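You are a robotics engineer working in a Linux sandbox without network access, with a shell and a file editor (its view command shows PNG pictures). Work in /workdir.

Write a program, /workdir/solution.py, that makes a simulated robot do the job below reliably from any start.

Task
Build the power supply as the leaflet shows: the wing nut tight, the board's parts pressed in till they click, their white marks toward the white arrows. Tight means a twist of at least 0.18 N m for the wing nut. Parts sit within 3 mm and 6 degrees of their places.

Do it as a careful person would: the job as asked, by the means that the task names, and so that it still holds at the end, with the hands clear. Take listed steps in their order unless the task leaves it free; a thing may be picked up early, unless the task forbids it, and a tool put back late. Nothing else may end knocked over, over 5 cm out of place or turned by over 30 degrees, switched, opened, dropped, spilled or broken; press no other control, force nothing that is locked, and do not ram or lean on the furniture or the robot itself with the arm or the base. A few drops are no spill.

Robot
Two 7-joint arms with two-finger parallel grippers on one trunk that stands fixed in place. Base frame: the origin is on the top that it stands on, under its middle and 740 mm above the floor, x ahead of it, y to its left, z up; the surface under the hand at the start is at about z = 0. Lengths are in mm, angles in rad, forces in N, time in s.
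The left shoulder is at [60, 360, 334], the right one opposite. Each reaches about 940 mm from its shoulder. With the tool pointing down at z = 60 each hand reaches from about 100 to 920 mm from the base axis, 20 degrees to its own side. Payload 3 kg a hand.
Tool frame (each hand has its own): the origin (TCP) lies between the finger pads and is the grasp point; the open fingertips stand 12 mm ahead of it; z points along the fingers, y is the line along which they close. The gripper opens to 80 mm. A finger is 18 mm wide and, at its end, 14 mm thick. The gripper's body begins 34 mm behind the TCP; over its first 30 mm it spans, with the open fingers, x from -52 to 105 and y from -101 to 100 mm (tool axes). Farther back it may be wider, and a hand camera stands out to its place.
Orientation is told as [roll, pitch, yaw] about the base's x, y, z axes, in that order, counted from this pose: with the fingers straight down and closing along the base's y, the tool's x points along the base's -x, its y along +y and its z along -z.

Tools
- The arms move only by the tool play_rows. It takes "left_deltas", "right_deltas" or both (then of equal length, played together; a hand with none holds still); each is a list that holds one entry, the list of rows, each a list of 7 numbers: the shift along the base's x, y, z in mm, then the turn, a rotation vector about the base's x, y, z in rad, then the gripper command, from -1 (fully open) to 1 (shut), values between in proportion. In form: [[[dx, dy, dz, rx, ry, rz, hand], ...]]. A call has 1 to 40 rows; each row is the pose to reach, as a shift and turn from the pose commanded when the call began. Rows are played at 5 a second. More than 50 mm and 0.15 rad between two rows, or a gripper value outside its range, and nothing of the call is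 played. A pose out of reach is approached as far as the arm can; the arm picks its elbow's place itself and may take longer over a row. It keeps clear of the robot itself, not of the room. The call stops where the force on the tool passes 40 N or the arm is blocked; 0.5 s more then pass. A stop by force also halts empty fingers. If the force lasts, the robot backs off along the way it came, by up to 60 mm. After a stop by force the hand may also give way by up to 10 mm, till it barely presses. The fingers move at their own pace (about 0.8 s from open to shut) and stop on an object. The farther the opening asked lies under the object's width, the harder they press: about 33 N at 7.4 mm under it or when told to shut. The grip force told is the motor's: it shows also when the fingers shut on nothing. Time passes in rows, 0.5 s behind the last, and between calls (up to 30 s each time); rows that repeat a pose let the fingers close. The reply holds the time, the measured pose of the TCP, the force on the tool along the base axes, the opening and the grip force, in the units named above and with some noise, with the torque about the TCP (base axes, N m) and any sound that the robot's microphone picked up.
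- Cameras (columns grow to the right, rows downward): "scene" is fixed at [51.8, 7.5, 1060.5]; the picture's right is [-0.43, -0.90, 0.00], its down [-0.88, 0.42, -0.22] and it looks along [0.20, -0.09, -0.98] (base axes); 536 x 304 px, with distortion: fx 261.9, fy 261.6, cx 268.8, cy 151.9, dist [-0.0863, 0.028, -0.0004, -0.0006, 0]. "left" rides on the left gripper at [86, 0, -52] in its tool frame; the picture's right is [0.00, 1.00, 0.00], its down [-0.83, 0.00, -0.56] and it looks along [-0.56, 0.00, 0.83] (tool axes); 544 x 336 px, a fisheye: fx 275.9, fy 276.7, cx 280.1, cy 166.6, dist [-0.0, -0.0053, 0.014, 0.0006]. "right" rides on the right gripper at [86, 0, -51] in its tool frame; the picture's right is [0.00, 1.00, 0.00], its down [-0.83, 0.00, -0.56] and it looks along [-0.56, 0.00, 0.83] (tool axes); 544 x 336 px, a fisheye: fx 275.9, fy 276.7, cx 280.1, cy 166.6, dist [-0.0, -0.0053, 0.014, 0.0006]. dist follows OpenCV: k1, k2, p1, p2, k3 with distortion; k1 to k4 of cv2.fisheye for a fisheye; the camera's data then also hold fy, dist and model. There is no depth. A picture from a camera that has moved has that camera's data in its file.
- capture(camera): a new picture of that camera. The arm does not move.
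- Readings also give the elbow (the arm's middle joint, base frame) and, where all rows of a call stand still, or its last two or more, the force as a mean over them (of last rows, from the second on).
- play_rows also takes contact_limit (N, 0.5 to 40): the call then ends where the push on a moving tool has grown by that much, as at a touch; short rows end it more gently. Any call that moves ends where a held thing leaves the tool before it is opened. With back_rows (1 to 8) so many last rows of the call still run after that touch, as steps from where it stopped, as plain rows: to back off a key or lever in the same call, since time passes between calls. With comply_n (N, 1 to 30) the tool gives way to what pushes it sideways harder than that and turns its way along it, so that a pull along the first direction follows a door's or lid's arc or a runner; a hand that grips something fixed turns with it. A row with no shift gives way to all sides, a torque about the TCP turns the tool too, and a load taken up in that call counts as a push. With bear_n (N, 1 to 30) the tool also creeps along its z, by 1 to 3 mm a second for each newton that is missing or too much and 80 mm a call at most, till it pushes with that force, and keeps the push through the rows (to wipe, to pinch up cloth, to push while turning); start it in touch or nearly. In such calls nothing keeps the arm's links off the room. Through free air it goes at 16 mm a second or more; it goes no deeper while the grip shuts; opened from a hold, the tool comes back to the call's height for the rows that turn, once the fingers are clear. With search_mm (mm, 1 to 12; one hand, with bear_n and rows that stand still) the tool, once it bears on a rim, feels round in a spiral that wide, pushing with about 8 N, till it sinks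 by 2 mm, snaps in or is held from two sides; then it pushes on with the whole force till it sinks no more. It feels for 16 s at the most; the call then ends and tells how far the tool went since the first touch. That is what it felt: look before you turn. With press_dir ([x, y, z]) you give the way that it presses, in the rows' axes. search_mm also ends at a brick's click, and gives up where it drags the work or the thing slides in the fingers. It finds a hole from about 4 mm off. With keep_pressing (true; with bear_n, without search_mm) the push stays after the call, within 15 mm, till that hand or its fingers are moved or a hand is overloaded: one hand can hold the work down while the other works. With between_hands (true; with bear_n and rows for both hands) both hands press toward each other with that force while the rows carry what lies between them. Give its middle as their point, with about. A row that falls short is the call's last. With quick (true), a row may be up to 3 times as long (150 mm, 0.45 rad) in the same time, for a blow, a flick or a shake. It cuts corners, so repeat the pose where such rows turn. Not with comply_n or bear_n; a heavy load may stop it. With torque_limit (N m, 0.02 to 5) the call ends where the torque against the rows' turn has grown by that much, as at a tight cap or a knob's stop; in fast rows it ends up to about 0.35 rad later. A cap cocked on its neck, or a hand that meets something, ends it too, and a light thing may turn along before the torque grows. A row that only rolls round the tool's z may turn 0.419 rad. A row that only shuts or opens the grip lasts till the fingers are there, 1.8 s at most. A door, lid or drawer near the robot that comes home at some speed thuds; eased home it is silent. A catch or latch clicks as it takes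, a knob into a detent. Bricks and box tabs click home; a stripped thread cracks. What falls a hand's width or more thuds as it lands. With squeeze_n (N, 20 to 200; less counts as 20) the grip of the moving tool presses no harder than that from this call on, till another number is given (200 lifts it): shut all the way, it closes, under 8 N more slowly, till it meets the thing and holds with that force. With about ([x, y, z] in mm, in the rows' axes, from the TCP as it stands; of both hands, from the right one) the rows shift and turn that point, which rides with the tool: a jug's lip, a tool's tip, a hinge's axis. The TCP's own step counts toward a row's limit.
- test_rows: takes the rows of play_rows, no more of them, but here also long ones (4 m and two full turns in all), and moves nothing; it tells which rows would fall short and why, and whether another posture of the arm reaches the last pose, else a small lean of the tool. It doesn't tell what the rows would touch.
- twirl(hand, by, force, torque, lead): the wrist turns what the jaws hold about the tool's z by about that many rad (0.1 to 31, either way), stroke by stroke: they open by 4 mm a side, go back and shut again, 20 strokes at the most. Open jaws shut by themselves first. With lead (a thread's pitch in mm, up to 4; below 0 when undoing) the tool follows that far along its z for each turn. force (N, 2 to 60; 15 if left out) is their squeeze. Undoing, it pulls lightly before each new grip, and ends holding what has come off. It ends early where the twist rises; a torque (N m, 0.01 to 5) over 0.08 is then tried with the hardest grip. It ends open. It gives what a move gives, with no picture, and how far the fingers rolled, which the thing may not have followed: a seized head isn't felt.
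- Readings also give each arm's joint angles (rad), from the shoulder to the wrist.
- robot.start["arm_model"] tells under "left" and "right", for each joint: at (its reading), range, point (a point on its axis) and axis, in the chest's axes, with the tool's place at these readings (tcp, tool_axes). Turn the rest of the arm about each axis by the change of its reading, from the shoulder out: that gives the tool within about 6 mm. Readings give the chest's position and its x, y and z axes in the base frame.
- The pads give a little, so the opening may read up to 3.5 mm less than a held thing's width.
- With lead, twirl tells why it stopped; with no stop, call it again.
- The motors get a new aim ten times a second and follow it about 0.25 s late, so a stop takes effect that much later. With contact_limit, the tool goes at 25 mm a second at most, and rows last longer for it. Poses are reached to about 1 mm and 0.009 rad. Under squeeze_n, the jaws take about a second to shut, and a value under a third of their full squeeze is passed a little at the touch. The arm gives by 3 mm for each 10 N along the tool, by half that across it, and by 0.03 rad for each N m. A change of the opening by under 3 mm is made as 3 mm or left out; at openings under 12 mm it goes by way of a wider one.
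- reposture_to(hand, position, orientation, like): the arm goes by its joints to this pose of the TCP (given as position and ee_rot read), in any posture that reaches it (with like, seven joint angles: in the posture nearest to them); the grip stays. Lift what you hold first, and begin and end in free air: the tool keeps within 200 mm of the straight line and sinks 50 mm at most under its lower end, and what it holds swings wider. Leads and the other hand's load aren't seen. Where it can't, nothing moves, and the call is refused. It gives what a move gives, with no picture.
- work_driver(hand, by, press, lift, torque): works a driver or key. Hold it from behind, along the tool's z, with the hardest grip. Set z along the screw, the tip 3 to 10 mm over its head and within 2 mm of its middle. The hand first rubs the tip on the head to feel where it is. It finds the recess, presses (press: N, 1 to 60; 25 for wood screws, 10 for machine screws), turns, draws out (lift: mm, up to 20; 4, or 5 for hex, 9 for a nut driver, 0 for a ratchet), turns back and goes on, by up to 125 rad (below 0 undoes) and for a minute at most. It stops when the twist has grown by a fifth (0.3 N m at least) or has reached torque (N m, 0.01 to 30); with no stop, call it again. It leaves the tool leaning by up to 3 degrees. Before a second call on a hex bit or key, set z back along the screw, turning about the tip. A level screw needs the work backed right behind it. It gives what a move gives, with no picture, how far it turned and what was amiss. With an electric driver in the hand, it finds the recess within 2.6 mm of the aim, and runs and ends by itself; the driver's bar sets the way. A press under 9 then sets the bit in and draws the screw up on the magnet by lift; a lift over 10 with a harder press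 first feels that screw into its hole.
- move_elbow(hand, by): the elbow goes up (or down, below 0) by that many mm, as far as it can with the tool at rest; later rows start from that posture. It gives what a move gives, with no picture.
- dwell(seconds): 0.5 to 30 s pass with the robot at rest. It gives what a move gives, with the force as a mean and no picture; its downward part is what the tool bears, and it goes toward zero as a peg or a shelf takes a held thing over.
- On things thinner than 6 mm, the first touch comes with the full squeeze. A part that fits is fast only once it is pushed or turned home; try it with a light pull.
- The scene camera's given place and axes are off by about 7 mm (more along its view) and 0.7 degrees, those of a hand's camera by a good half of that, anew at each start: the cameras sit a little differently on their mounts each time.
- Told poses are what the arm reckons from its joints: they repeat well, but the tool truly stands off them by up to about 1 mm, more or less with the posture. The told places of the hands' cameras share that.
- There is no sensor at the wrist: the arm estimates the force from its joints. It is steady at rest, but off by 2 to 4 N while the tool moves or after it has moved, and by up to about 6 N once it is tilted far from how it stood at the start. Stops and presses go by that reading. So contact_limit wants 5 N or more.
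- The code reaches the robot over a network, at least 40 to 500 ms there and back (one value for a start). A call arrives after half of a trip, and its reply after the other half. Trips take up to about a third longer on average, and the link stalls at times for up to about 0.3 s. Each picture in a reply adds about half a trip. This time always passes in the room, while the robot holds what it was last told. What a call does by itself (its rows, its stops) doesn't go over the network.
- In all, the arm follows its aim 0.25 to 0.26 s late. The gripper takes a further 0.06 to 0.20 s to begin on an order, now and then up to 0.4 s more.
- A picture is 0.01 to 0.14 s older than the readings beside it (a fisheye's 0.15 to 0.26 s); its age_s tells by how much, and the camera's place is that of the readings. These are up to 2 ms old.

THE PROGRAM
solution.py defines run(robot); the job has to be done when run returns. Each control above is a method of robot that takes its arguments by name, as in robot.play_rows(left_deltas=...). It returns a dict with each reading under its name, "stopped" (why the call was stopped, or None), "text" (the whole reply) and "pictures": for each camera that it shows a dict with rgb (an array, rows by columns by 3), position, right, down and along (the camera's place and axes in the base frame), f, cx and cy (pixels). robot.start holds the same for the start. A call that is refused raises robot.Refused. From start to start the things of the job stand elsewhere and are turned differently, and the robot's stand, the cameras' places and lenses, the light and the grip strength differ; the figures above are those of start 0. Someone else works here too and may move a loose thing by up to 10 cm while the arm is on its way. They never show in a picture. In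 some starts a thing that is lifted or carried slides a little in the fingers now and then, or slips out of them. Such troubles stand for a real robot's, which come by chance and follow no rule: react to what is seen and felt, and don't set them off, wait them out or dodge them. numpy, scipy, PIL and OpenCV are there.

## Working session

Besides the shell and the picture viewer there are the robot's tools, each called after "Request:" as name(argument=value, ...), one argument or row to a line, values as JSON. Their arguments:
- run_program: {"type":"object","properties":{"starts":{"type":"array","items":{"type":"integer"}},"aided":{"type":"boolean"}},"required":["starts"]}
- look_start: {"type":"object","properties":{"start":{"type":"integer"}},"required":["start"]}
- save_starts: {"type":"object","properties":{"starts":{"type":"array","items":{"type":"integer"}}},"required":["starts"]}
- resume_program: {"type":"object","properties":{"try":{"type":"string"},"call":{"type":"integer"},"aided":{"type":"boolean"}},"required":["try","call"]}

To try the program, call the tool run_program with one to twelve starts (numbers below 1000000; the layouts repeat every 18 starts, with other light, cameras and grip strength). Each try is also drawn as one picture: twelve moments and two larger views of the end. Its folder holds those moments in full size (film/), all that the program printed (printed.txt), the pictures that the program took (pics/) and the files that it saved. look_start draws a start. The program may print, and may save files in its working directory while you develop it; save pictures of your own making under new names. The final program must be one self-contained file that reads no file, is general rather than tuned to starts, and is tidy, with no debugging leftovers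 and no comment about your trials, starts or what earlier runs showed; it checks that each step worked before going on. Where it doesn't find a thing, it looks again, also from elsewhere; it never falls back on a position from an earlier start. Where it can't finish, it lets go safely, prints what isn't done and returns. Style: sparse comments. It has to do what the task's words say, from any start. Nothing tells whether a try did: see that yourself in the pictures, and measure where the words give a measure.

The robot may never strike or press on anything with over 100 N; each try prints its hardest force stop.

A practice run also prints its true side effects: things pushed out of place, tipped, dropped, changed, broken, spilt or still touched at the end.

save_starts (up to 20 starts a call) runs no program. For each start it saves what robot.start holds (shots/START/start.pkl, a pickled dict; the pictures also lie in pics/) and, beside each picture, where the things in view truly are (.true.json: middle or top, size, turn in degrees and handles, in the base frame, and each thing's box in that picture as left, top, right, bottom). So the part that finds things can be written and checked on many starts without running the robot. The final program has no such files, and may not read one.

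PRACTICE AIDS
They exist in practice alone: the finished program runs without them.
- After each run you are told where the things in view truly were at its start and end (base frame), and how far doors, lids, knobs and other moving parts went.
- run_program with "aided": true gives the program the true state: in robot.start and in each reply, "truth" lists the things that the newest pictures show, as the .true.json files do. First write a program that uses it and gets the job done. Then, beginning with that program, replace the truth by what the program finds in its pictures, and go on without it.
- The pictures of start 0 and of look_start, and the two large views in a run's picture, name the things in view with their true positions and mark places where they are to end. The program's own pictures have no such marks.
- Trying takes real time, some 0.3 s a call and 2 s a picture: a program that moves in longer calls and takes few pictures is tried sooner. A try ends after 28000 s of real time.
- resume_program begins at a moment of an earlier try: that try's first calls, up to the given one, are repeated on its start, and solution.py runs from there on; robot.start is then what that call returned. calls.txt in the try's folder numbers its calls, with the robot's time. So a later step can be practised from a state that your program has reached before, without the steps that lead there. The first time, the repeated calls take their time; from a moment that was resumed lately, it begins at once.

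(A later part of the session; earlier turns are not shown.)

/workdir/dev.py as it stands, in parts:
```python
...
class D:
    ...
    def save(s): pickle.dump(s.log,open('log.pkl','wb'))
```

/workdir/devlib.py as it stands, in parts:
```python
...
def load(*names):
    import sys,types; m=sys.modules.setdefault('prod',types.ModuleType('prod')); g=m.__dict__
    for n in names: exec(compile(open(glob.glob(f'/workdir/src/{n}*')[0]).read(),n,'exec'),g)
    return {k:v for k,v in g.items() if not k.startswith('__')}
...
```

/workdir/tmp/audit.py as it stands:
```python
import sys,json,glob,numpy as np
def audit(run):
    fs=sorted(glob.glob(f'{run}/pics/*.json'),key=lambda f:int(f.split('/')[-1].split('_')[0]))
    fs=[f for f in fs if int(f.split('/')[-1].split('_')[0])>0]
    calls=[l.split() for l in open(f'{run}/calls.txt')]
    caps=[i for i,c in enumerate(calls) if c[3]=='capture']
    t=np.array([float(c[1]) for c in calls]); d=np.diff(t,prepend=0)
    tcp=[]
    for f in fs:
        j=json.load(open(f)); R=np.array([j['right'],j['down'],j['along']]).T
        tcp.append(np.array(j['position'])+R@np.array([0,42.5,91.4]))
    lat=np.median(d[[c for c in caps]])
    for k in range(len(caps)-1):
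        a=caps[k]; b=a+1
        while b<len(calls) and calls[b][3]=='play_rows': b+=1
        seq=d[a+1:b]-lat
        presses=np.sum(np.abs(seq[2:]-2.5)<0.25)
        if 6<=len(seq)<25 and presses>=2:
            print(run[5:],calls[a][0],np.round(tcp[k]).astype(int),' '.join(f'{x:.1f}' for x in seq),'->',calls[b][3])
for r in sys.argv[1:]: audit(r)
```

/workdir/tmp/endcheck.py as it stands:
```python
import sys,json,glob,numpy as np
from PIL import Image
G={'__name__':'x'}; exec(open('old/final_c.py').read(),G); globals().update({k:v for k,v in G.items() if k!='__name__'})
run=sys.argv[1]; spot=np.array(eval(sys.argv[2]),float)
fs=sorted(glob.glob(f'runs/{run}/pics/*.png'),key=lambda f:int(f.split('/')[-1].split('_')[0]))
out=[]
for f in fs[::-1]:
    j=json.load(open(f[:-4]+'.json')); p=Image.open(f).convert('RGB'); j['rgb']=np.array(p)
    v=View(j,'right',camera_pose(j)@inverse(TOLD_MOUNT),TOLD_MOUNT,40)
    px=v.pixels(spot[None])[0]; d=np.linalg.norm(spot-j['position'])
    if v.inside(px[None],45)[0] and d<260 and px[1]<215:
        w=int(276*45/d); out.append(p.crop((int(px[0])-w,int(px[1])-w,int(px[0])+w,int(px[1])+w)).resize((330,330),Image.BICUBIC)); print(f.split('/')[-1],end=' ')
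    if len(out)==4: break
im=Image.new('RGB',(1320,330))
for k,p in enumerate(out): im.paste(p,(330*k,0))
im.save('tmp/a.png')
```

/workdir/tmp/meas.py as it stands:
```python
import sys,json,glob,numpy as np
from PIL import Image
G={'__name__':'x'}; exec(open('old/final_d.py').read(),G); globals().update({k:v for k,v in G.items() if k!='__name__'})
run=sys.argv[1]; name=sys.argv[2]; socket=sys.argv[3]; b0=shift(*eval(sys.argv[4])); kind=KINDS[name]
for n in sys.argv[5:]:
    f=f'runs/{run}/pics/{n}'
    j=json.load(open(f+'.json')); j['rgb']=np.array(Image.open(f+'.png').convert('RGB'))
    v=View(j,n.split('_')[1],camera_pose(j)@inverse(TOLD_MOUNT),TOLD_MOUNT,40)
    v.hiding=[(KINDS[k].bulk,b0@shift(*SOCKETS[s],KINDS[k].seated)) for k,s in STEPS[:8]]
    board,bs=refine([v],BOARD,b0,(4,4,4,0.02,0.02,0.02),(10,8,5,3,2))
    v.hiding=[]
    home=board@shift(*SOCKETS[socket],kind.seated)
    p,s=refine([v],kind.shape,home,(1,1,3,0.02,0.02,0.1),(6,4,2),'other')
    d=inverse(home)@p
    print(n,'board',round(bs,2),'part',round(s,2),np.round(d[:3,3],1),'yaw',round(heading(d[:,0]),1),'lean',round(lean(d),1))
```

```bash
cd /workdir; cat tmp/seq.py; python - <<'E'
import json,glob,numpy as np
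run='runs/047_start104'
fs=sorted(glob.glob(f'{run}/pics/*.json'),key=lambda f:int(f.split('/')[-1].split('_')[0]))
fs=[f for f in fs if int(f.split('/')[-1].split('_')[0])>0]
calls=[l.split() for l in open(f'{run}/calls.txt')]
caps=[c for c in calls if c[3]=='capture']
for f,c in zip(fs,caps):
    if float(c[1])<950: continue
    j=json.load(open(f)); R=np.array([j['right'],j['down'],j['along']]).T
    tcp=np.array(j['position'])+R@np.array([0,42.5,91.4]); z=R@np.array([0,-0.56,0.83])
    print(c[0],c[1],f.split('/')[-1][:-5],np.round(tcp).astype(int),np.round(z,2))
E
```

```text
import sys,json,glob,numpy as np
run=sys.argv[1]; spot=np.array(eval(sys.argv[2]),float)
fs=sorted(glob.glob(f'runs/{run}/pics/*.json'),key=lambda f:int(f.split('/')[-1].split('_')[0]))
calls=[l.split() for l in open(f'runs/{run}/calls.txt')]
caps=[i for i,c in enumerate(calls) if c[3]=='capture']
fs=[f for f in fs if int(f.split('/')[-1].split('_')[0])>0]
print(len(caps),len(fs))
near=[]
for i,f in zip(caps,fs):
    j=json.load(open(f)); R=np.array([j['right'],j['down'],j['along']]).T
    tcp=np.array(j['position'])+R@np.array([0,86.5*0.827-51.7*0.562,86.5*0.562+51.7*0.827])
    calls[i].append(f.split('/')[-1]+' '+str(np.round(tcp,1)))
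    if np.linalg.norm(tcp[:2]-spot[:2])<25 and tcp[2]<160: near.append(i)
show=sorted({k for i in near for k in range(i-2,i+16) if k<len(calls)})
for k in show: print(calls[k][0],calls[k][1],round(float(calls[k][1])-float(calls[k-1][1]),1),*calls[k][3:])
428 953.5 482_left [334   7 175] [-0.33 -0.83 -0.46]
436 968.8 490_left [334   7 175] [-0.33 -0.83 -0.46]
439 974.4 493_left [322   0 108] [-0.02  0.   -1.  ]
441 977.1 495_left [322   0  62] [-0.01  0.   -1.  ]
449 991.9 503_left [321   0 117] [-0.01 -0.   -1.  ]
450 992.5 504_left [321   0 117] [-0.01 -0.   -1.  ]
458 1012.8 513_right [ 289 -228  174] [-0.26 -0.24 -0.94]
469 1039.5 524_left [ 252 -337  137] [-0.28  0.14 -0.95]
473 1048.7 528_left [ 225 -303  120] [-0.32 -0.06 -0.95]
475 1050.9 531_left [ 210 -306   74] [-0.31 -0.05 -0.95]
478 1055.4 534_left [ 202 -307   50] [-0.31 -0.07 -0.95]
489 1081.0 545_left [443  90 329] [-0.56 -0.   -0.83]
491 1084.3 547_left [274 100 329] [-0.56  0.   -0.83]
493 1086.7 549_left [294 420 329] [-0.56 -0.   -0.83]
495 1089.5 551_left [464 400 329] [-0.56  0.   -0.83]
497 1091.6 553_left [480 419 361] [-0.15 -0.   -0.99]
506 1110.5 563_right [443 -91 329] [-0.56 -0.   -0.83]
508 1113.7 565_right [ 273 -100  328] [-0.56  0.   -0.83]
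510 1116.0 567_right [ 294 -420  329] [-0.56 -0.   -0.83]
512 1118.4 569_right [ 464 -400  329] [-0.56  0.   -0.83]
514 1120.5 571_right [ 479 -420  361] [-0.16 -0.   -0.99]
522 1152.8 579_left [ 206 -262  108] [-0.27 -0.16 -0.95]
525 1160.7 582_left [ 133 -171  146] [ 0.06 -0.35 -0.93]
529 1175.7 587_left [ 204 -311  101] [-0.3   0.05 -0.95]
533 1182.7 591_left [ 173 -250  101] [-0.15 -0.27 -0.95]
542 1207.6 600_left [ 148 -242  101] [-0.01 -0.31 -0.95]
546 1215.2 604_left [ 202 -284  101] [-0.29 -0.09 -0.95]
556 1241.1 615_left [ 152 -242  101] [-0.04 -0.31 -0.95]
560 1248.0 619_left [ 203 -287  101] [-0.3  -0.07 -0.95]
571 1278.2 630_left [ 159 -243  101] [-0.07 -0.3  -0.95]
575 1285.4 634_left [ 204 -295  102] [-0.3  -0.04 -0.95]
586 1314.6 646_left [ 161 -244  101] [-0.08 -0.29 -0.95]
590 1321.0 650_left [ 204 -297  102] [-0.31 -0.02 -0.95]
600 1346.0 660_left [ 153 -241  102] [-0.03 -0.31 -0.95]
604 1352.3 664_left [ 203 -287  101] [-0.3  -0.07 -0.95]
615 1382.0 676_left [ 156 -243  101] [-0.06 -0.3  -0.95]
619 1388.2 680_left [ 203 -292  101] [-0.3  -0.05 -0.95]
627 1413.4 688_left [ 199 -275  101] [-0.28 -0.13 -0.95]
631 1422.0 692_left [ 133 -179  138] [ 0.03 -0.36 -0.93]
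641 1449.4 703_left [ 203 -291  102] [-0.31 -0.05 -0.95]
645 1456.2 707_left [ 155 -244  101] [-0.06 -0.3  -0.95]
655 1483.8 717_left [ 159 -244  101] [-0.06 -0.3  -0.95]
659 1492.3 721_left [ 204 -294  101] [-0.31 -0.04 -0.95]
670 1523.0 733_left [ 153 -242  102] [-0.04 -0.31 -0.95]
674 1530.2 737_left [ 202 -288  102] [-0.3  -0.07 -0.95]
682 1553.0 745_left [ 196 -272  101] [-0.27 -0.15 -0.95]
686 1562.5 749_left [ 124 -182  138] [ 0.06 -0.36 -0.93]
697 1591.6 760_left [ 204 -304  101] [-0.31  0.02 -0.95]
701 1598.1 764_left [ 168 -246  101] [-0.12 -0.29 -0.95]
710 1622.1 774_left [ 200 -275  101] [-0.28 -0.14 -0.95]
714 1632.3 778_left [ 132 -180  138] [ 0.04 -0.36 -0.93]
723 1656.5 787_left [ 203 -313  101] [-0.3   0.06 -0.95]
727 1664.3 791_left [ 176 -251  101] [-0.16 -0.26 -0.95]
736 1690.0 801_left [ 149 -242  102] [-0.02 -0.31 -0.95]
740 1697.9 805_left [ 203 -284  102] [-0.3  -0.09 -0.95]
749 1722.8 814_left [ 188 -261  101] [-0.23 -0.21 -0.95]
754 1734.7 819_left [  88 -193  137] [ 0.17 -0.32 -0.93]
766 1765.8 831_left [ 202 -316  101] [-0.3   0.07 -0.95]
770 1773.1 835_left [ 178 -252  101] [-0.17 -0.26 -0.95]
779 1798.3 845_left [ 153 -242  102] [-0.04 -0.3  -0.95]
783 1806.2 849_left [ 203 -288  102] [-0.3  -0.07 -0.95]
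792 1830.3 858_left [ 199 -275  101] [-0.28 -0.14 -0.95]
797 1840.2 863_left [ 133 -180  139] [ 0.04 -0.36 -0.93]
806 1866.9 872_left [ 204 -298  100] [-0.31 -0.02 -0.95]
810 1873.7 876_left [ 161 -245  101] [-0.09 -0.3  -0.95]
822 1904.3 889_left [ 200 -277  102] [-0.29 -0.13 -0.95]
826 1913.7 893_left [ 138 -179  139] [ 0.02 -0.36 -0.93]
```

View /workdir/runs/047_start104/film.png

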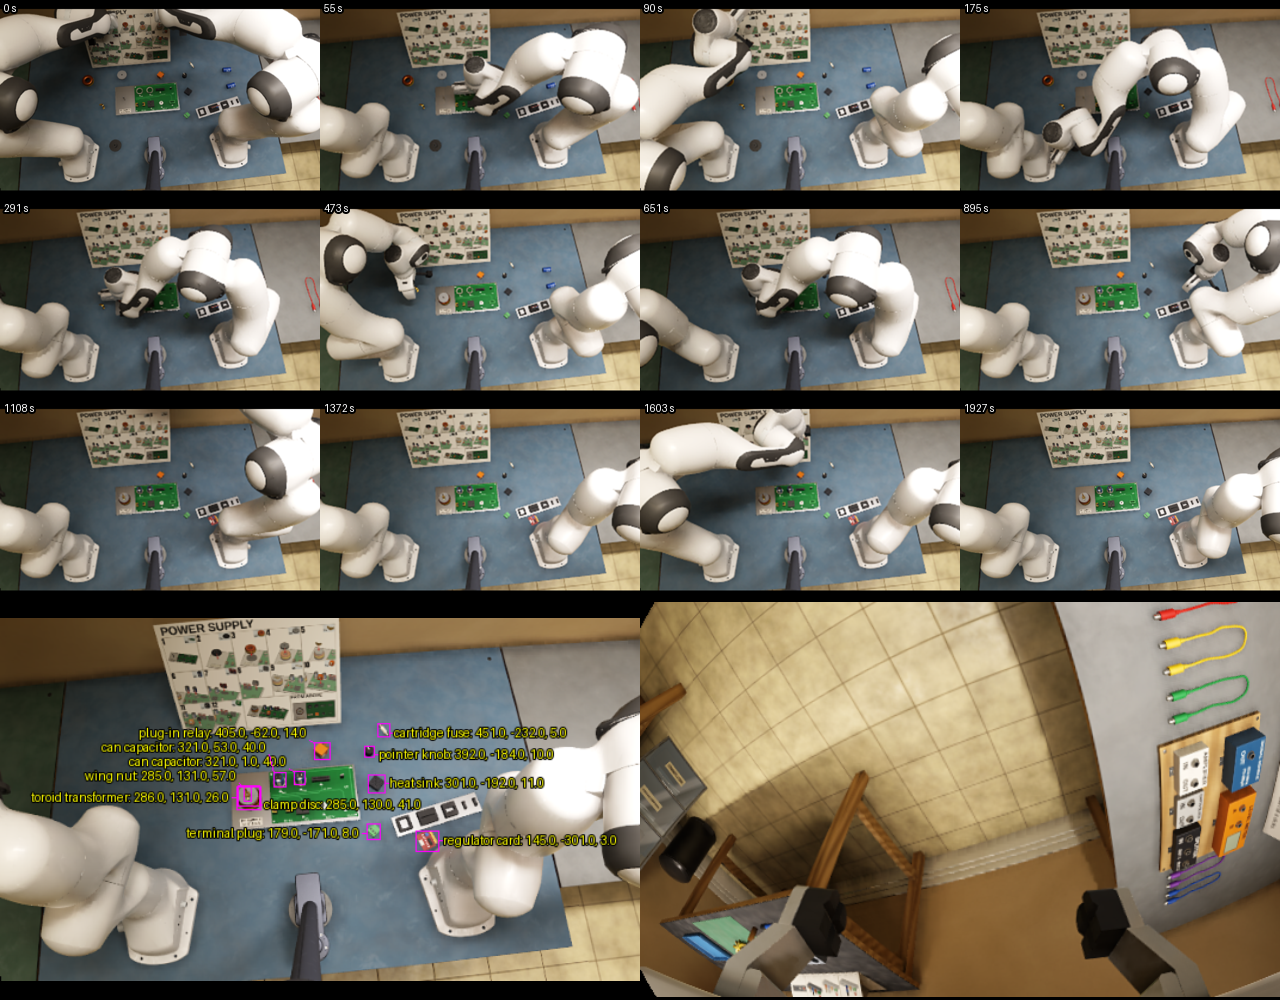

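```bash
cd /workdir && sed -n 468,492p runs/047_start104/calls.txt | cut -c1-160; python - <<'E'
from PIL import Image
d='runs/047_start104/pics/'
names=['524_left','528_left','531_left','534_left','579_left','587_left']
ims=[Image.open(d+n+'.png').convert('RGB').rotate(180) for n in names]
W=Image.new('RGB',(816*2,504*3))
for i,im in enumerate(ims): W.paste(im.resize((816,504),Image.LANCZOS),((i%2)*816,(i//2)*504))
W.save('tmp/a.png')
E
cat src/55_motion.py
```

```text
468 1039.2 s reposture_to
469 1039.5 s capture
470 1043.2 s play_rows
471 1045.9 s reposture_to
472 1048.4 s reposture_to
473 1048.7 s capture
474 1050.6 s play_rows
475 1050.9 s capture
476 1053.3 s play_rows
477 1055.1 s play_rows
478 1055.4 s capture
479 1057.5 s play_rows
480 1059.2 s play_rows
481 1061.0 s play_rows
482 1063.3 s dwell
483 1066.6 s reposture_to
484 1069.1 s reposture_to
485 1072.2 s reposture_to
486 1075.2 s play_rows
487 1078.3 s reposture_to
488 1080.6 s reposture_to
489 1081.0 s capture
490 1084.0 s reposture_to
491 1084.3 s capture
492 1086.4 s reposture_to

# ---------------------------------------------------------------- moving

MAST = np.array([[10, 0, 70], [-172, 0, 900]], float)
CEILING, BACK, SIDE_TABLES = 870, -560, Shape(1e3).box(0, 1740, 4000, 2000, 0, 290).box(0, -1740, 4000, 2000, 0, 290)
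MAST_FOOT = Shape(12).box(-10, 0, 165, 60, 0, 100, "other").rod(0, 0, 100, 0, 60, "other")
ARM_FOOT = Shape(12).rod(0, 0, 150, 0, 150, taper=0.85).box(-85, 0, 140, 190, 0, 25).box(-70, 0, 140, 130, 0, 130)
ARM_TRUNK = Shape(1e3).rod(0, 0, 190, 0, 400).box(-85, 0, 150, 220, 0, 130)
FIXTURES = [(MAST_FOOT, np.eye(4)), (ARM_FOOT, shift(60, 360)), (ARM_FOOT, shift(60, -360))]


class Motion:
    """Moves the arms without touching the room, the things on the bench or each other."""

    def __init__(self, robot):
        self.robot = robot
        self.arms = [Arm(hand, robot.start) for hand in HANDS]
        self.random = np.random.default_rng(0)
        self.reply, self.clicked = robot.start, False

    def bulk(self):
        """Rough shapes and places of all that stands in the room."""
        raise NotImplementedError

    def other(self, arm):
        return self.arms[1 - self.arms.index(arm)]

    def call(self, control, **arguments):
        try:
            self.reply = getattr(self.robot, control)(**arguments)
        except self.robot.Refused as refusal:
            raise Refusal(str(refusal)) from None
        self.clicked |= any(line.startswith("heard") and ("snap" in line or "click" in line)
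                            for line in self.reply["text"].splitlines())
        readings = self.robot.dwell(seconds=1.5) if "left the tool" in self.reply["text"] else self.reply
        for arm in self.arms:
            arm.read(readings)
            if any(f"the {arm.hand} " in line and "leant on" in line for line in self.reply["text"].splitlines()):
                arm.refused.append(arm.joints)
        "heard" in self.reply["text"] and debug("HEARD", said(self))
        for arm in self.arms:
            if arm.load and arm.opening < 0.4:
                debug("SLIPPED", said(self), arm.tool[:3, 3])
                arm.load, arm.aim = None, arm.tool
                raise Lost("it slipped out of the jaws")

    def fixed_distance(self, points):
        room = [points[..., 2], CEILING - points[..., 2], points[..., 0] - BACK, segment_distance(points, *MAST) - 30]
        return np.min(room + [shape.distance(place, points) for shape, place in
                              FIXTURES + [(SIDE_TABLES, np.eye(4))] + self.bulk()], 0)

    def base_room(self, centres, radii):
        """How far balls keep beyond the margin that the robot wants round the arms' bases."""
        return np.min([segment_distance(centres, arm.shoulder * (1, 1, 0), arm.shoulder) - radii
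                       for arm in self.arms], (0, -1)) - BASE_MARGIN

    def clearance(self, arm, joints, with_hand=True, partner=None):
        """The room that the arm has in each posture. `partner` is a planned posture of the other arm.

        The robot wants a margin between its links. The hand's room at the things is left out unless `with_hand`."""
        mate, joints = self.other(arm), np.atleast_2d(joints)
        (centres, radii), (theirs, their_radii) = arm.balls(joints), mate.balls(mate.joints if partner is None else partner)

        def gaps(first, others, sizes):
            return ball_gaps(centres[:, first:], radii[first:], others, sizes).min(1) - LINK_MARGIN

        outer = slice(FIRST_FREE, None if with_hand else FIRST_HAND)
        room = [(self.fixed_distance(centres[:, outer]) - radii[outer]).min(1),
                gaps(FIRST_FREE, theirs[:, :FIRST_HAND - 1], their_radii[:FIRST_HAND - 1]),
                gaps(FIRST_FOREARM, centres[:, :10], radii[:10]), gaps(FIRST_WRIST, centres[:, 10:15], radii[10:15]),
                ball_gaps(centres[:, outer], radii[outer], theirs[:, FIRST_HAND - 1:], their_radii[FIRST_HAND - 1:]).min(1)]
        wrist = slice(FIRST_WRIST, -1 if arm.load else None)
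        room.append(self.base_room(centres[:, wrist], radii[wrist]))
        return np.min(room + [np.abs(joints - refused).max(1) * 200 - 25 for refused in arm.refused], 0)

    def postures(self, arm, stations, partner=None):
        """Postures at the first station from which the tool can glide through the others: (cost, joints), best first.

        The other arm is taken to be parked, unless `partner` gives its posture."""
        partner = self.other(arm).parking(stations[0][:3, 3]) if partner is None else partner
        seeds = self.random.uniform(arm.low, arm.high, (150, 7))
        seeds[:60, [1, 3, 5]] = self.random.normal((0, 2.2, 1), 0.4, (60, 3))
        seeds[:60, [0, 2, 4]] *= 0.4
        seeds[60:120, 1:6] = self.random.normal(np.repeat(CRAMPED, 20, 0), (0.3, 0.4, 0.1, 0.3, 0.2))
        seeds[60:120:2, [2, 4]] *= -1
        seeds[0] = arm.joints
        first, good, nimble = arm.solve(stations[0], seeds)
        first, nimble = first[good], nimble[good]
        if not len(first):
            return []
        joints, slack = first, np.minimum(first - arm.low, arm.high - first)
        room = self.clearance(arm, first, partner=partner)
        for before, station in zip(stations, stations[1:]):
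            distance, angle = gap(before, station)
            for step in blend(before, station, int(max(distance / 50, angle / 25)) + 1):
                moved, good, now_nimble = arm.solve(step, joints, 12)
                good &= np.abs(moved - joints).max(1) < 0.7
                joints, nimble = moved, np.minimum(nimble, now_nimble)
                slack = np.minimum(slack, np.minimum(joints - arm.low, arm.high - joints))
                room = np.minimum(room, np.where(good, self.clearance(arm, joints, False, partner), -1))
        cost = (12 * np.sum(np.maximum(0.45 - slack, 0) ** 2, 1) + 60 * np.maximum(0.2 - nimble, 0) ** 2
                + (np.maximum(40 - room, 0) / 30) ** 2 + 0.04 * np.sum((first - arm.joints) ** 2, 1)
                + 0.12 * np.sum(first[:, [2, 4]] ** 2, 1) + 0.05 * first[:, 0] ** 2)
        order = [k for k in np.argsort(cost) if room[k] > 3 and slack[k].min() > 0.1 and nimble[k] > 0.04]
        return [(cost[k], first[k]) for k in order]

    def carrying_room(self, arm, joints):
        """Like the clearance, but it also keeps the load low over the mat, where it is found again if it slips."""
        x, y, z = arm.balls(joints)[0][:, -1].T
        return np.minimum(self.clearance(arm, joints), 25 + np.min([x - 120, 510 - np.abs(y), 340 - z], 0).clip(-70) / 4)

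    def route(self, arm, goal, room, attempts):
        """Joint angles to pass on a clear way to the goal, or None."""
        ends = np.array([arm.joints, goal])
        tight = room(arm, ends)

        def free(first, last):
            line = np.linspace(first, last, int(np.abs(last - first).max() / 0.03) + 2)
            away = np.abs(line[:, None] - ends).max(2)
            needed = np.minimum(25, (np.minimum(tight, 25) - 2 + 40 * np.maximum(away - 0.1, 0)).min(1))
            return all(np.all(room(arm, line[k::4]) > needed[k::4]) for k in (0, 2, 1, 3) if k < len(line))

        if free(*ends):
            return [goal]
        trees = [[(ends[0], None)], [(ends[1], None)]]
        for attempt in range(attempts):
            grown, target = trees[attempt % 2], trees[1 - attempt % 2]
            wish = np.clip(self.random.normal(ends[0] + self.random.random() * (ends[1] - ends[0]),
                                              0.3 + attempt / 400), arm.low + 0.1, arm.high - 0.1)
            near = min(grown, key=lambda node: np.sum((node[0] - wish) ** 2))
            node = (near[0] + (wish - near[0]) * min(1, 0.7 / np.abs(wish - near[0]).max()), near)
            if not free(near[0], node[0]):
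                continue
            grown.append(node)
            across = min(target, key=lambda other: np.sum((other[0] - node[0]) ** 2))
            if free(node[0], across[0]):
                head, tail = (node, across) if attempt % 2 == 0 else (across, node)
                way = lineage(head)[::-1] + lineage(tail)
                short = [0]
                while short[-1] < len(way) - 1:
                    here = short[-1]
                    short.append(next(k for k in range(len(way) - 1, here, -1)
                                      if k == here + 1 or free(way[here], way[k])))
                return [way[k] for k in short[1:]]
        return None

    def travel(self, arm, goal, target=None):
        """Goes to a posture through free air; False if there is no way."""
        for _ in range(3):
            way = arm.load and self.route(arm, goal, self.carrying_room, 500) or self.route(arm, goal, self.clearance, 1200)
            if way is None:
                debug("no route", arm.joints, goal)
                return False
            stops = np.vstack([np.linspace(first, last, int(np.abs((last - first) * SWING).max()) + 2)[1:]
                               for first, last in zip([arm.joints] + way, way)])
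            if all(self.reposture(arm, joints, target if k == len(stops) - 1 else None)
                   for k, joints in enumerate(stops)):
                return True
        return False

    def reposture(self, arm, joints, target=None, splits=1):
        target = arm.tool_at(joints) if target is None else target
        axes = (target @ DOWN)[:3, :3]
        angles = [np.arctan2(axes[2, 1], axes[2, 2]), -np.arcsin(np.clip(axes[2, 0], -1, 1)), np.arctan2(axes[1, 0], axes[0, 0])]
        try:
            self.call("reposture_to", hand=arm.hand, position=target[:3, 3].tolist(),
                      orientation=[float(angle) for angle in angles], like=joints.tolist())
        except Refusal:
            debug("refused", arm.hand, arm.joints, joints, self.other(arm).joints, self.clearance(arm, joints))
            arm.refused += [joints] * (splits == 0)
            return (splits > 0 and self.reposture(arm, (arm.joints + joints) / 2, None, splits - 1)
                    and self.reposture(arm, joints, target, splits - 1))
        arrived = gap(arm.tool, target)[0] < 4 and not self.reply["stopped"]
        (not arrived or np.abs(arm.joints - joints).max() > 0.2) and debug("reposture off", arm.hand, self.reply["stopped"], gap(arm.tool, target), arm.joints - joints, joints)
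        arm.aim = target if arrived else arm.tool
        if self.reply["stopped"]:
            raise Trouble("the arm met something on its way")
        return arrived

    def reach(self, arm, stations, options=None):
        """Brings the tool to the first station, in a posture that suits the others; False if it cannot.

        The other arm makes way, unless it holds something."""
        mate, tried = self.other(arm), []
        options = self.postures(arm, stations, mate.joints if mate.load else None) if options is None else options
        if options and not mate.load:
            self.park(mate, stations[0][:3, 3])
        for _, joints in options:
            if len(tried) < 3 and all(np.abs(joints - old).max() > 0.8 for old in tried):
                if self.travel(arm, joints, stations[0]):
                    return True
                tried.append(joints)
        return False

    def park(self, arm, spot=np.zeros(3)):
        """Takes the arm out of the way of the other one, which is to work at that spot."""
        goal = arm.parking(spot)
        if np.abs(arm.joints - goal).max() > 0.2 and not self.travel(arm, goal):
            self.glide(arm, shift(z=60) @ arm.aim)
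            self.travel(arm, goal)

    def play(self, arm, targets, opening=None, **options):
        """Plays one row for each pose. Gives why the call was stopped, or None."""
        if opening is not None:
            arm.asked = opening
        grip = float(np.clip(1 - arm.asked / 40, -1, 1))
        rows = [[*(target[:3, 3] - arm.aim[:3, 3]).tolist(),
                 *Rotation.from_matrix(target[:3, :3] @ arm.aim[:3, :3].T).as_rotvec().tolist(), grip]
                for target in targets]
        self.call("play_rows", **{arm.hand + "_deltas": [rows]}, **options)
        distance, angle = gap(arm.tool, targets[-1])
        astray = self.reply["stopped"] or "bear_n" in options or distance > 6 or angle > 2
        astray and not options and debug("astray", self.reply["stopped"], distance, angle, arm.joints)
        arm.aim = arm.tool if astray else targets[-1]
        return self.reply["stopped"]

    def glide(self, arm, target, step=30, opening=None, **options):
        """Moves the tool in a straight line, by `step` in each row. Tells whether it got there."""
        distance, angle = gap(arm.aim, target)
        count = min(int(max(distance / step, angle / 7)) + 1, 38)
        self.play(arm, blend(arm.aim, target, count) + [target], opening, **options)
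        return arm.aim is target

    def move(self, arm, target, step=30):
        if not self.glide(arm, target, step):
            raise Trouble("the hand did not get where it should")

    def jaws(self, arm, opening):
        self.play(arm, [arm.aim] * 3, opening)

    def look(self, arm):
        shot = self.robot.capture(camera=arm.hand)
        picture = shot["pictures"][arm.hand]
        tool = pose(arm.tool[:3, 3], camera_pose(picture)[:3, :3] @ TOLD_MOUNT[:3, :3].T)
        view = View(picture, arm.hand, tool, arm.mount, arm.opening, arm.balance)
        record(view, picture, self, shot)
        return view


LINK_MARGIN, BASE_MARGIN = 15, 99
CRAMPED = [(0.3, -0.8, 2.7, 1.8, 0.3), (0.5, 0.3, 2.7, 2.6, -0.25), (1.4, -1.1, 2.7, 1.4, 1.8)]    # for work near the base
SWING = np.array([1.1, 1.1, 1.1, 1.1, 0.8, 0.8, 0.3])
TOLD_MOUNT = shift(86.5, 0, -51.7) @ turn("y", -34.2) @ turn("z", 90)


def blend(first, last, count):
    turning = Rotation.from_matrix(last[:3, :3] @ first[:3, :3].T).as_rotvec()
    return [pose(first[:3, 3] + (last[:3, 3] - first[:3, 3]) * share,
                 Rotation.from_rotvec(turning * share).as_matrix() @ first[:3, :3])
            for share in np.arange(1, count + 1) / count]


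def lineage(node):
    return [] if node is None else [node[0]] + lineage(node[1])


def viewpoint(spot, yaw, tilt, distance):
    """The tool's pose at which the camera looks at the spot, `tilt` degrees off the vertical."""
    camera = turn("z", yaw) @ turn("y", 34.2 - tilt) @ DOWN @ pose(axes=TOLD_MOUNT[:3, :3])
    return shift(*spot) @ camera @ shift(z=-distance) @ inverse(TOLD_MOUNT)
```

View /workdir/tmp/a.png

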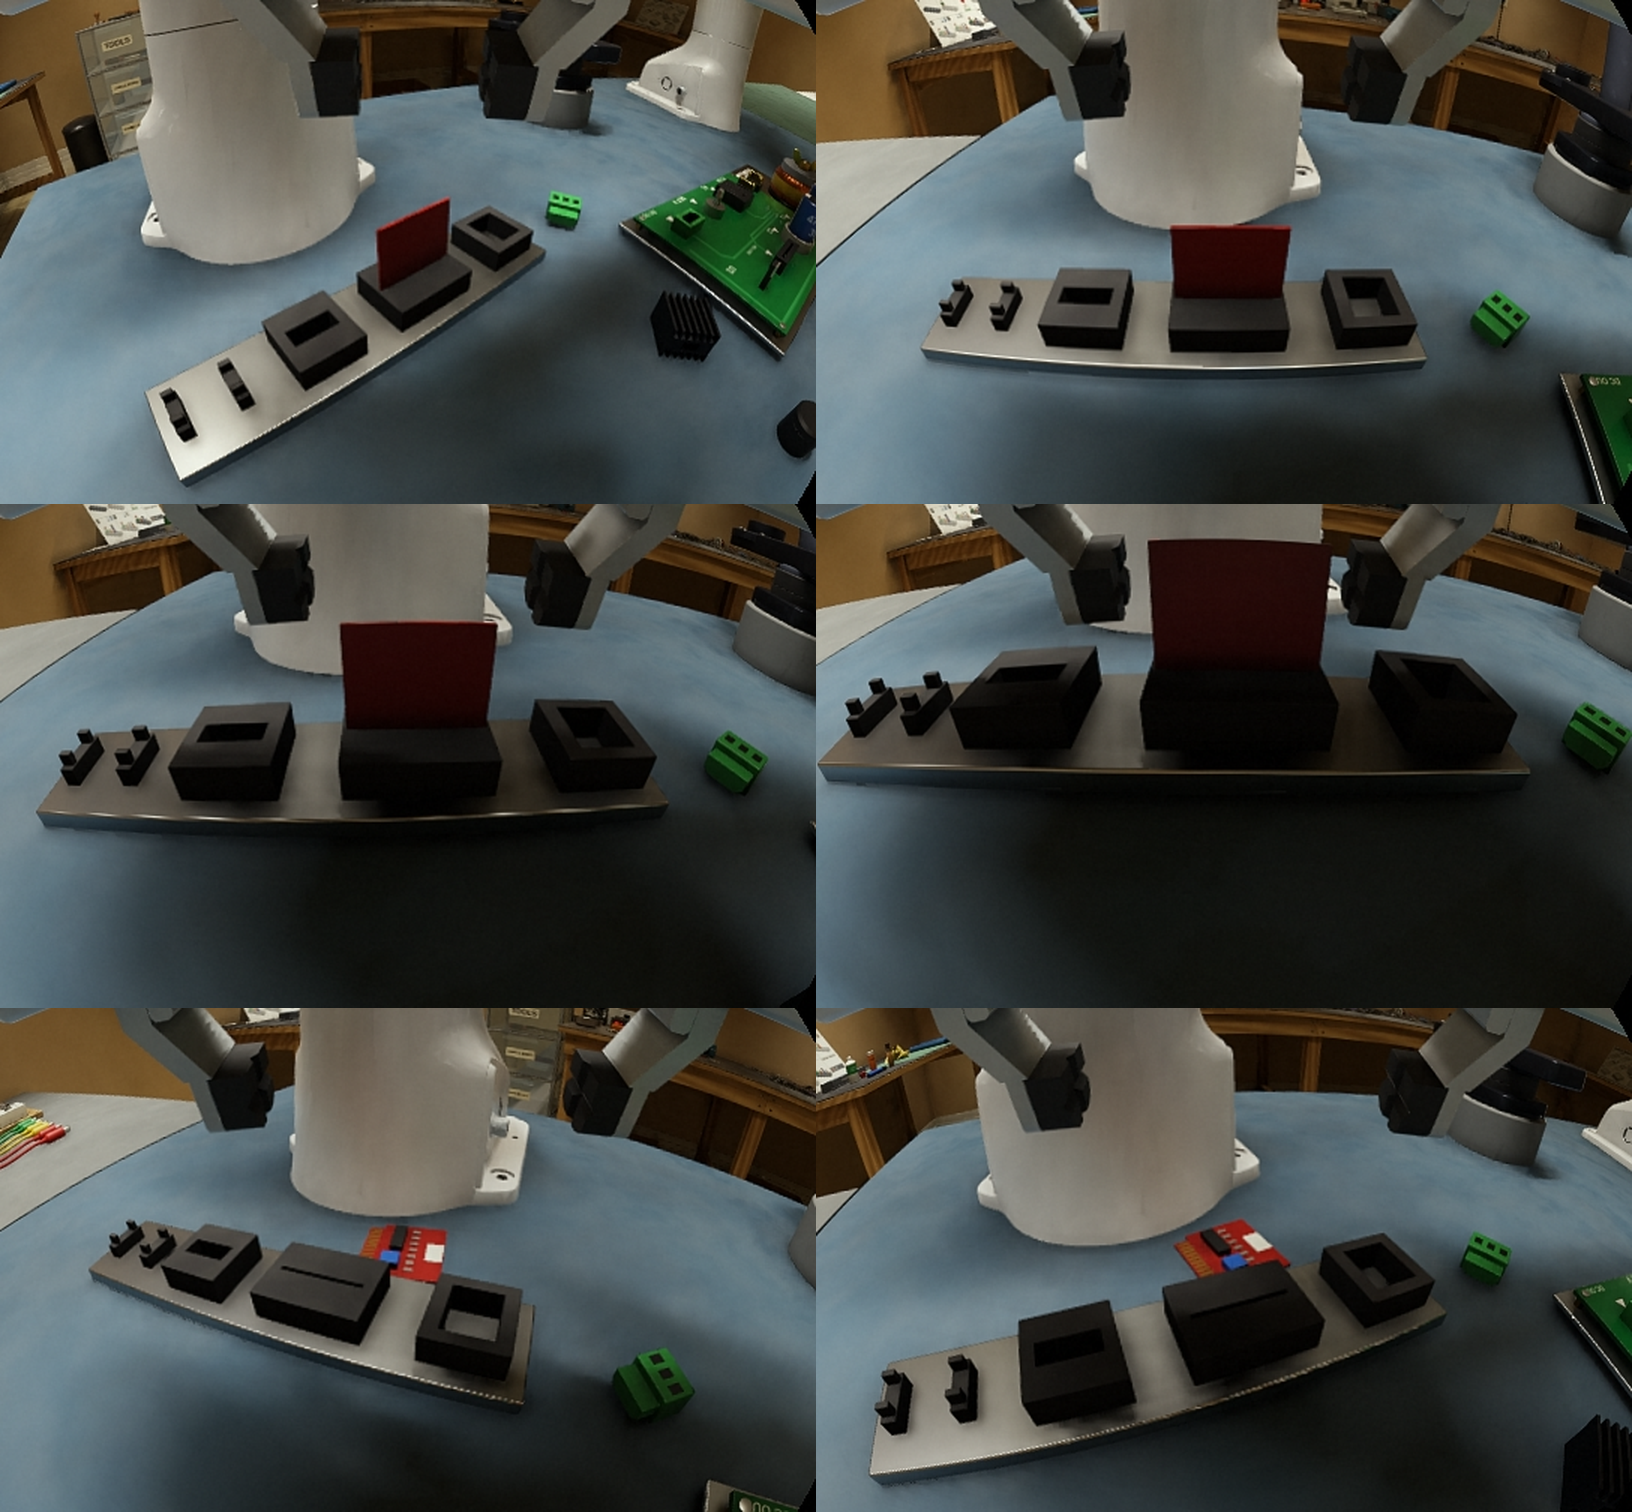

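```bash
cd /workdir && python tmp/seq.py 047_start107 "(348,-98)" | cut -c1-120 | tail -42; python tmp/endcheck.py 047_start102 "(335,131,57)"; echo; python tmp/audit.py runs/047* | cut -c1-200
```

```text
910 1885.1 3.3 reposture_to
911 1885.4 0.3 capture 976_right.json [415.4 -62.3 240.1]
912 1889.9 4.5 reposture_to
913 1892.6 2.7 reposture_to
914 1894.5 1.9 reposture_to
915 1894.8 0.3 capture 980_left.json [348.4 -97.9 121.9]
916 1897.0 2.2 play_rows
917 1897.3 0.3 capture 982_left.json [348.5 -97.5  76.9]
918 1899.3 2.0 play_rows
919 1901.4 2.1 play_rows
920 1904.2 2.8 play_rows
921 1905.6 1.4 play_rows
922 1907.0 1.4 play_rows
923 1909.1 2.1 play_rows
924 1910.7 1.6 play_rows
925 1912.1 1.4 play_rows
926 1912.4 0.3 capture 991_left.json [348.3 -97.7 129.7]
927 1914.5 2.1 play_rows
928 1916.5 2.0 play_rows
929 1918.3 1.8 play_rows
930 1921.1 2.8 play_rows
931 1922.5 1.4 play_rows
932 1923.9 1.4 play_rows
933 1925.5 1.6 play_rows
934 1927.2 1.7 play_rows
935 1928.6 1.4 play_rows
936 1928.9 0.3 capture 1002_left.json [347.8 -97.4 129.1]
937 1933.7 4.8 reposture_to
938 1936.5 2.8 reposture_to
939 1938.7 2.2 reposture_to
940 1941.3 2.6 reposture_to
941 1943.7 2.4 reposture_to
942 1946.1 2.4 reposture_to
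943 1946.4 0.3 capture 1009_right.json [ 277.2 -566.   146.9]
944 1949.5 3.1 reposture_to
945 1952.0 2.5 reposture_to
946 1954.4 2.4 reposture_to
947 1956.8 2.4 reposture_to
948 1959.2 2.4 reposture_to
949 1961.9 2.7 reposture_to
950 1964.5 2.6 reposture_to
951 1966.5 2.0 reposture_to
830_right.png 746_right.png 745_right.png 733_right.png 
047_start102 506 [ 370 -104   63] 1.7 3.5 2.5 1.1 1.2 1.4 0.9 1.4 2.5 1.1 1.6 2.5 1.7 7.3 -> reposture_to
047_start103 553 [249 -45  48] 1.6 1.5 2.4 2.5 1.2 2.0 1.3 1.1 -> capture
047_start105 607 [ 422 -103   67] 1.6 3.3 2.4 1.1 1.0 1.7 0.9 1.9 2.5 1.1 1.0 1.7 2.4 1.7 7.9 -> reposture_to
047_start106 544 [ 371 -103   64] 1.6 3.2 2.5 1.1 1.0 1.5 0.9 1.5 2.4 1.1 1.0 1.7 2.5 1.7 8.0 -> reposture_to
047_start107 540 [ 421 -204   71] 1.8 3.3 2.5 1.1 1.4 1.7 0.9 1.3 2.5 1.2 1.1 1.5 2.5 1.7 7.1 -> reposture_to
047_start107 654 [ 421 -203   60] 1.7 3.3 2.5 1.1 1.1 1.7 1.0 1.3 2.5 1.1 1.1 1.7 2.5 1.7 6.8 -> reposture_to
047_start107 775 [ 421 -203   73] 1.7 3.3 2.5 1.1 1.1 1.7 0.9 1.4 2.5 1.0 1.2 1.5 2.7 1.7 6.4 -> reposture_to
047_start107 850 [349 -46  47] 1.5 1.6 2.5 2.5 1.1 2.0 1.1 1.1 -> capture
```

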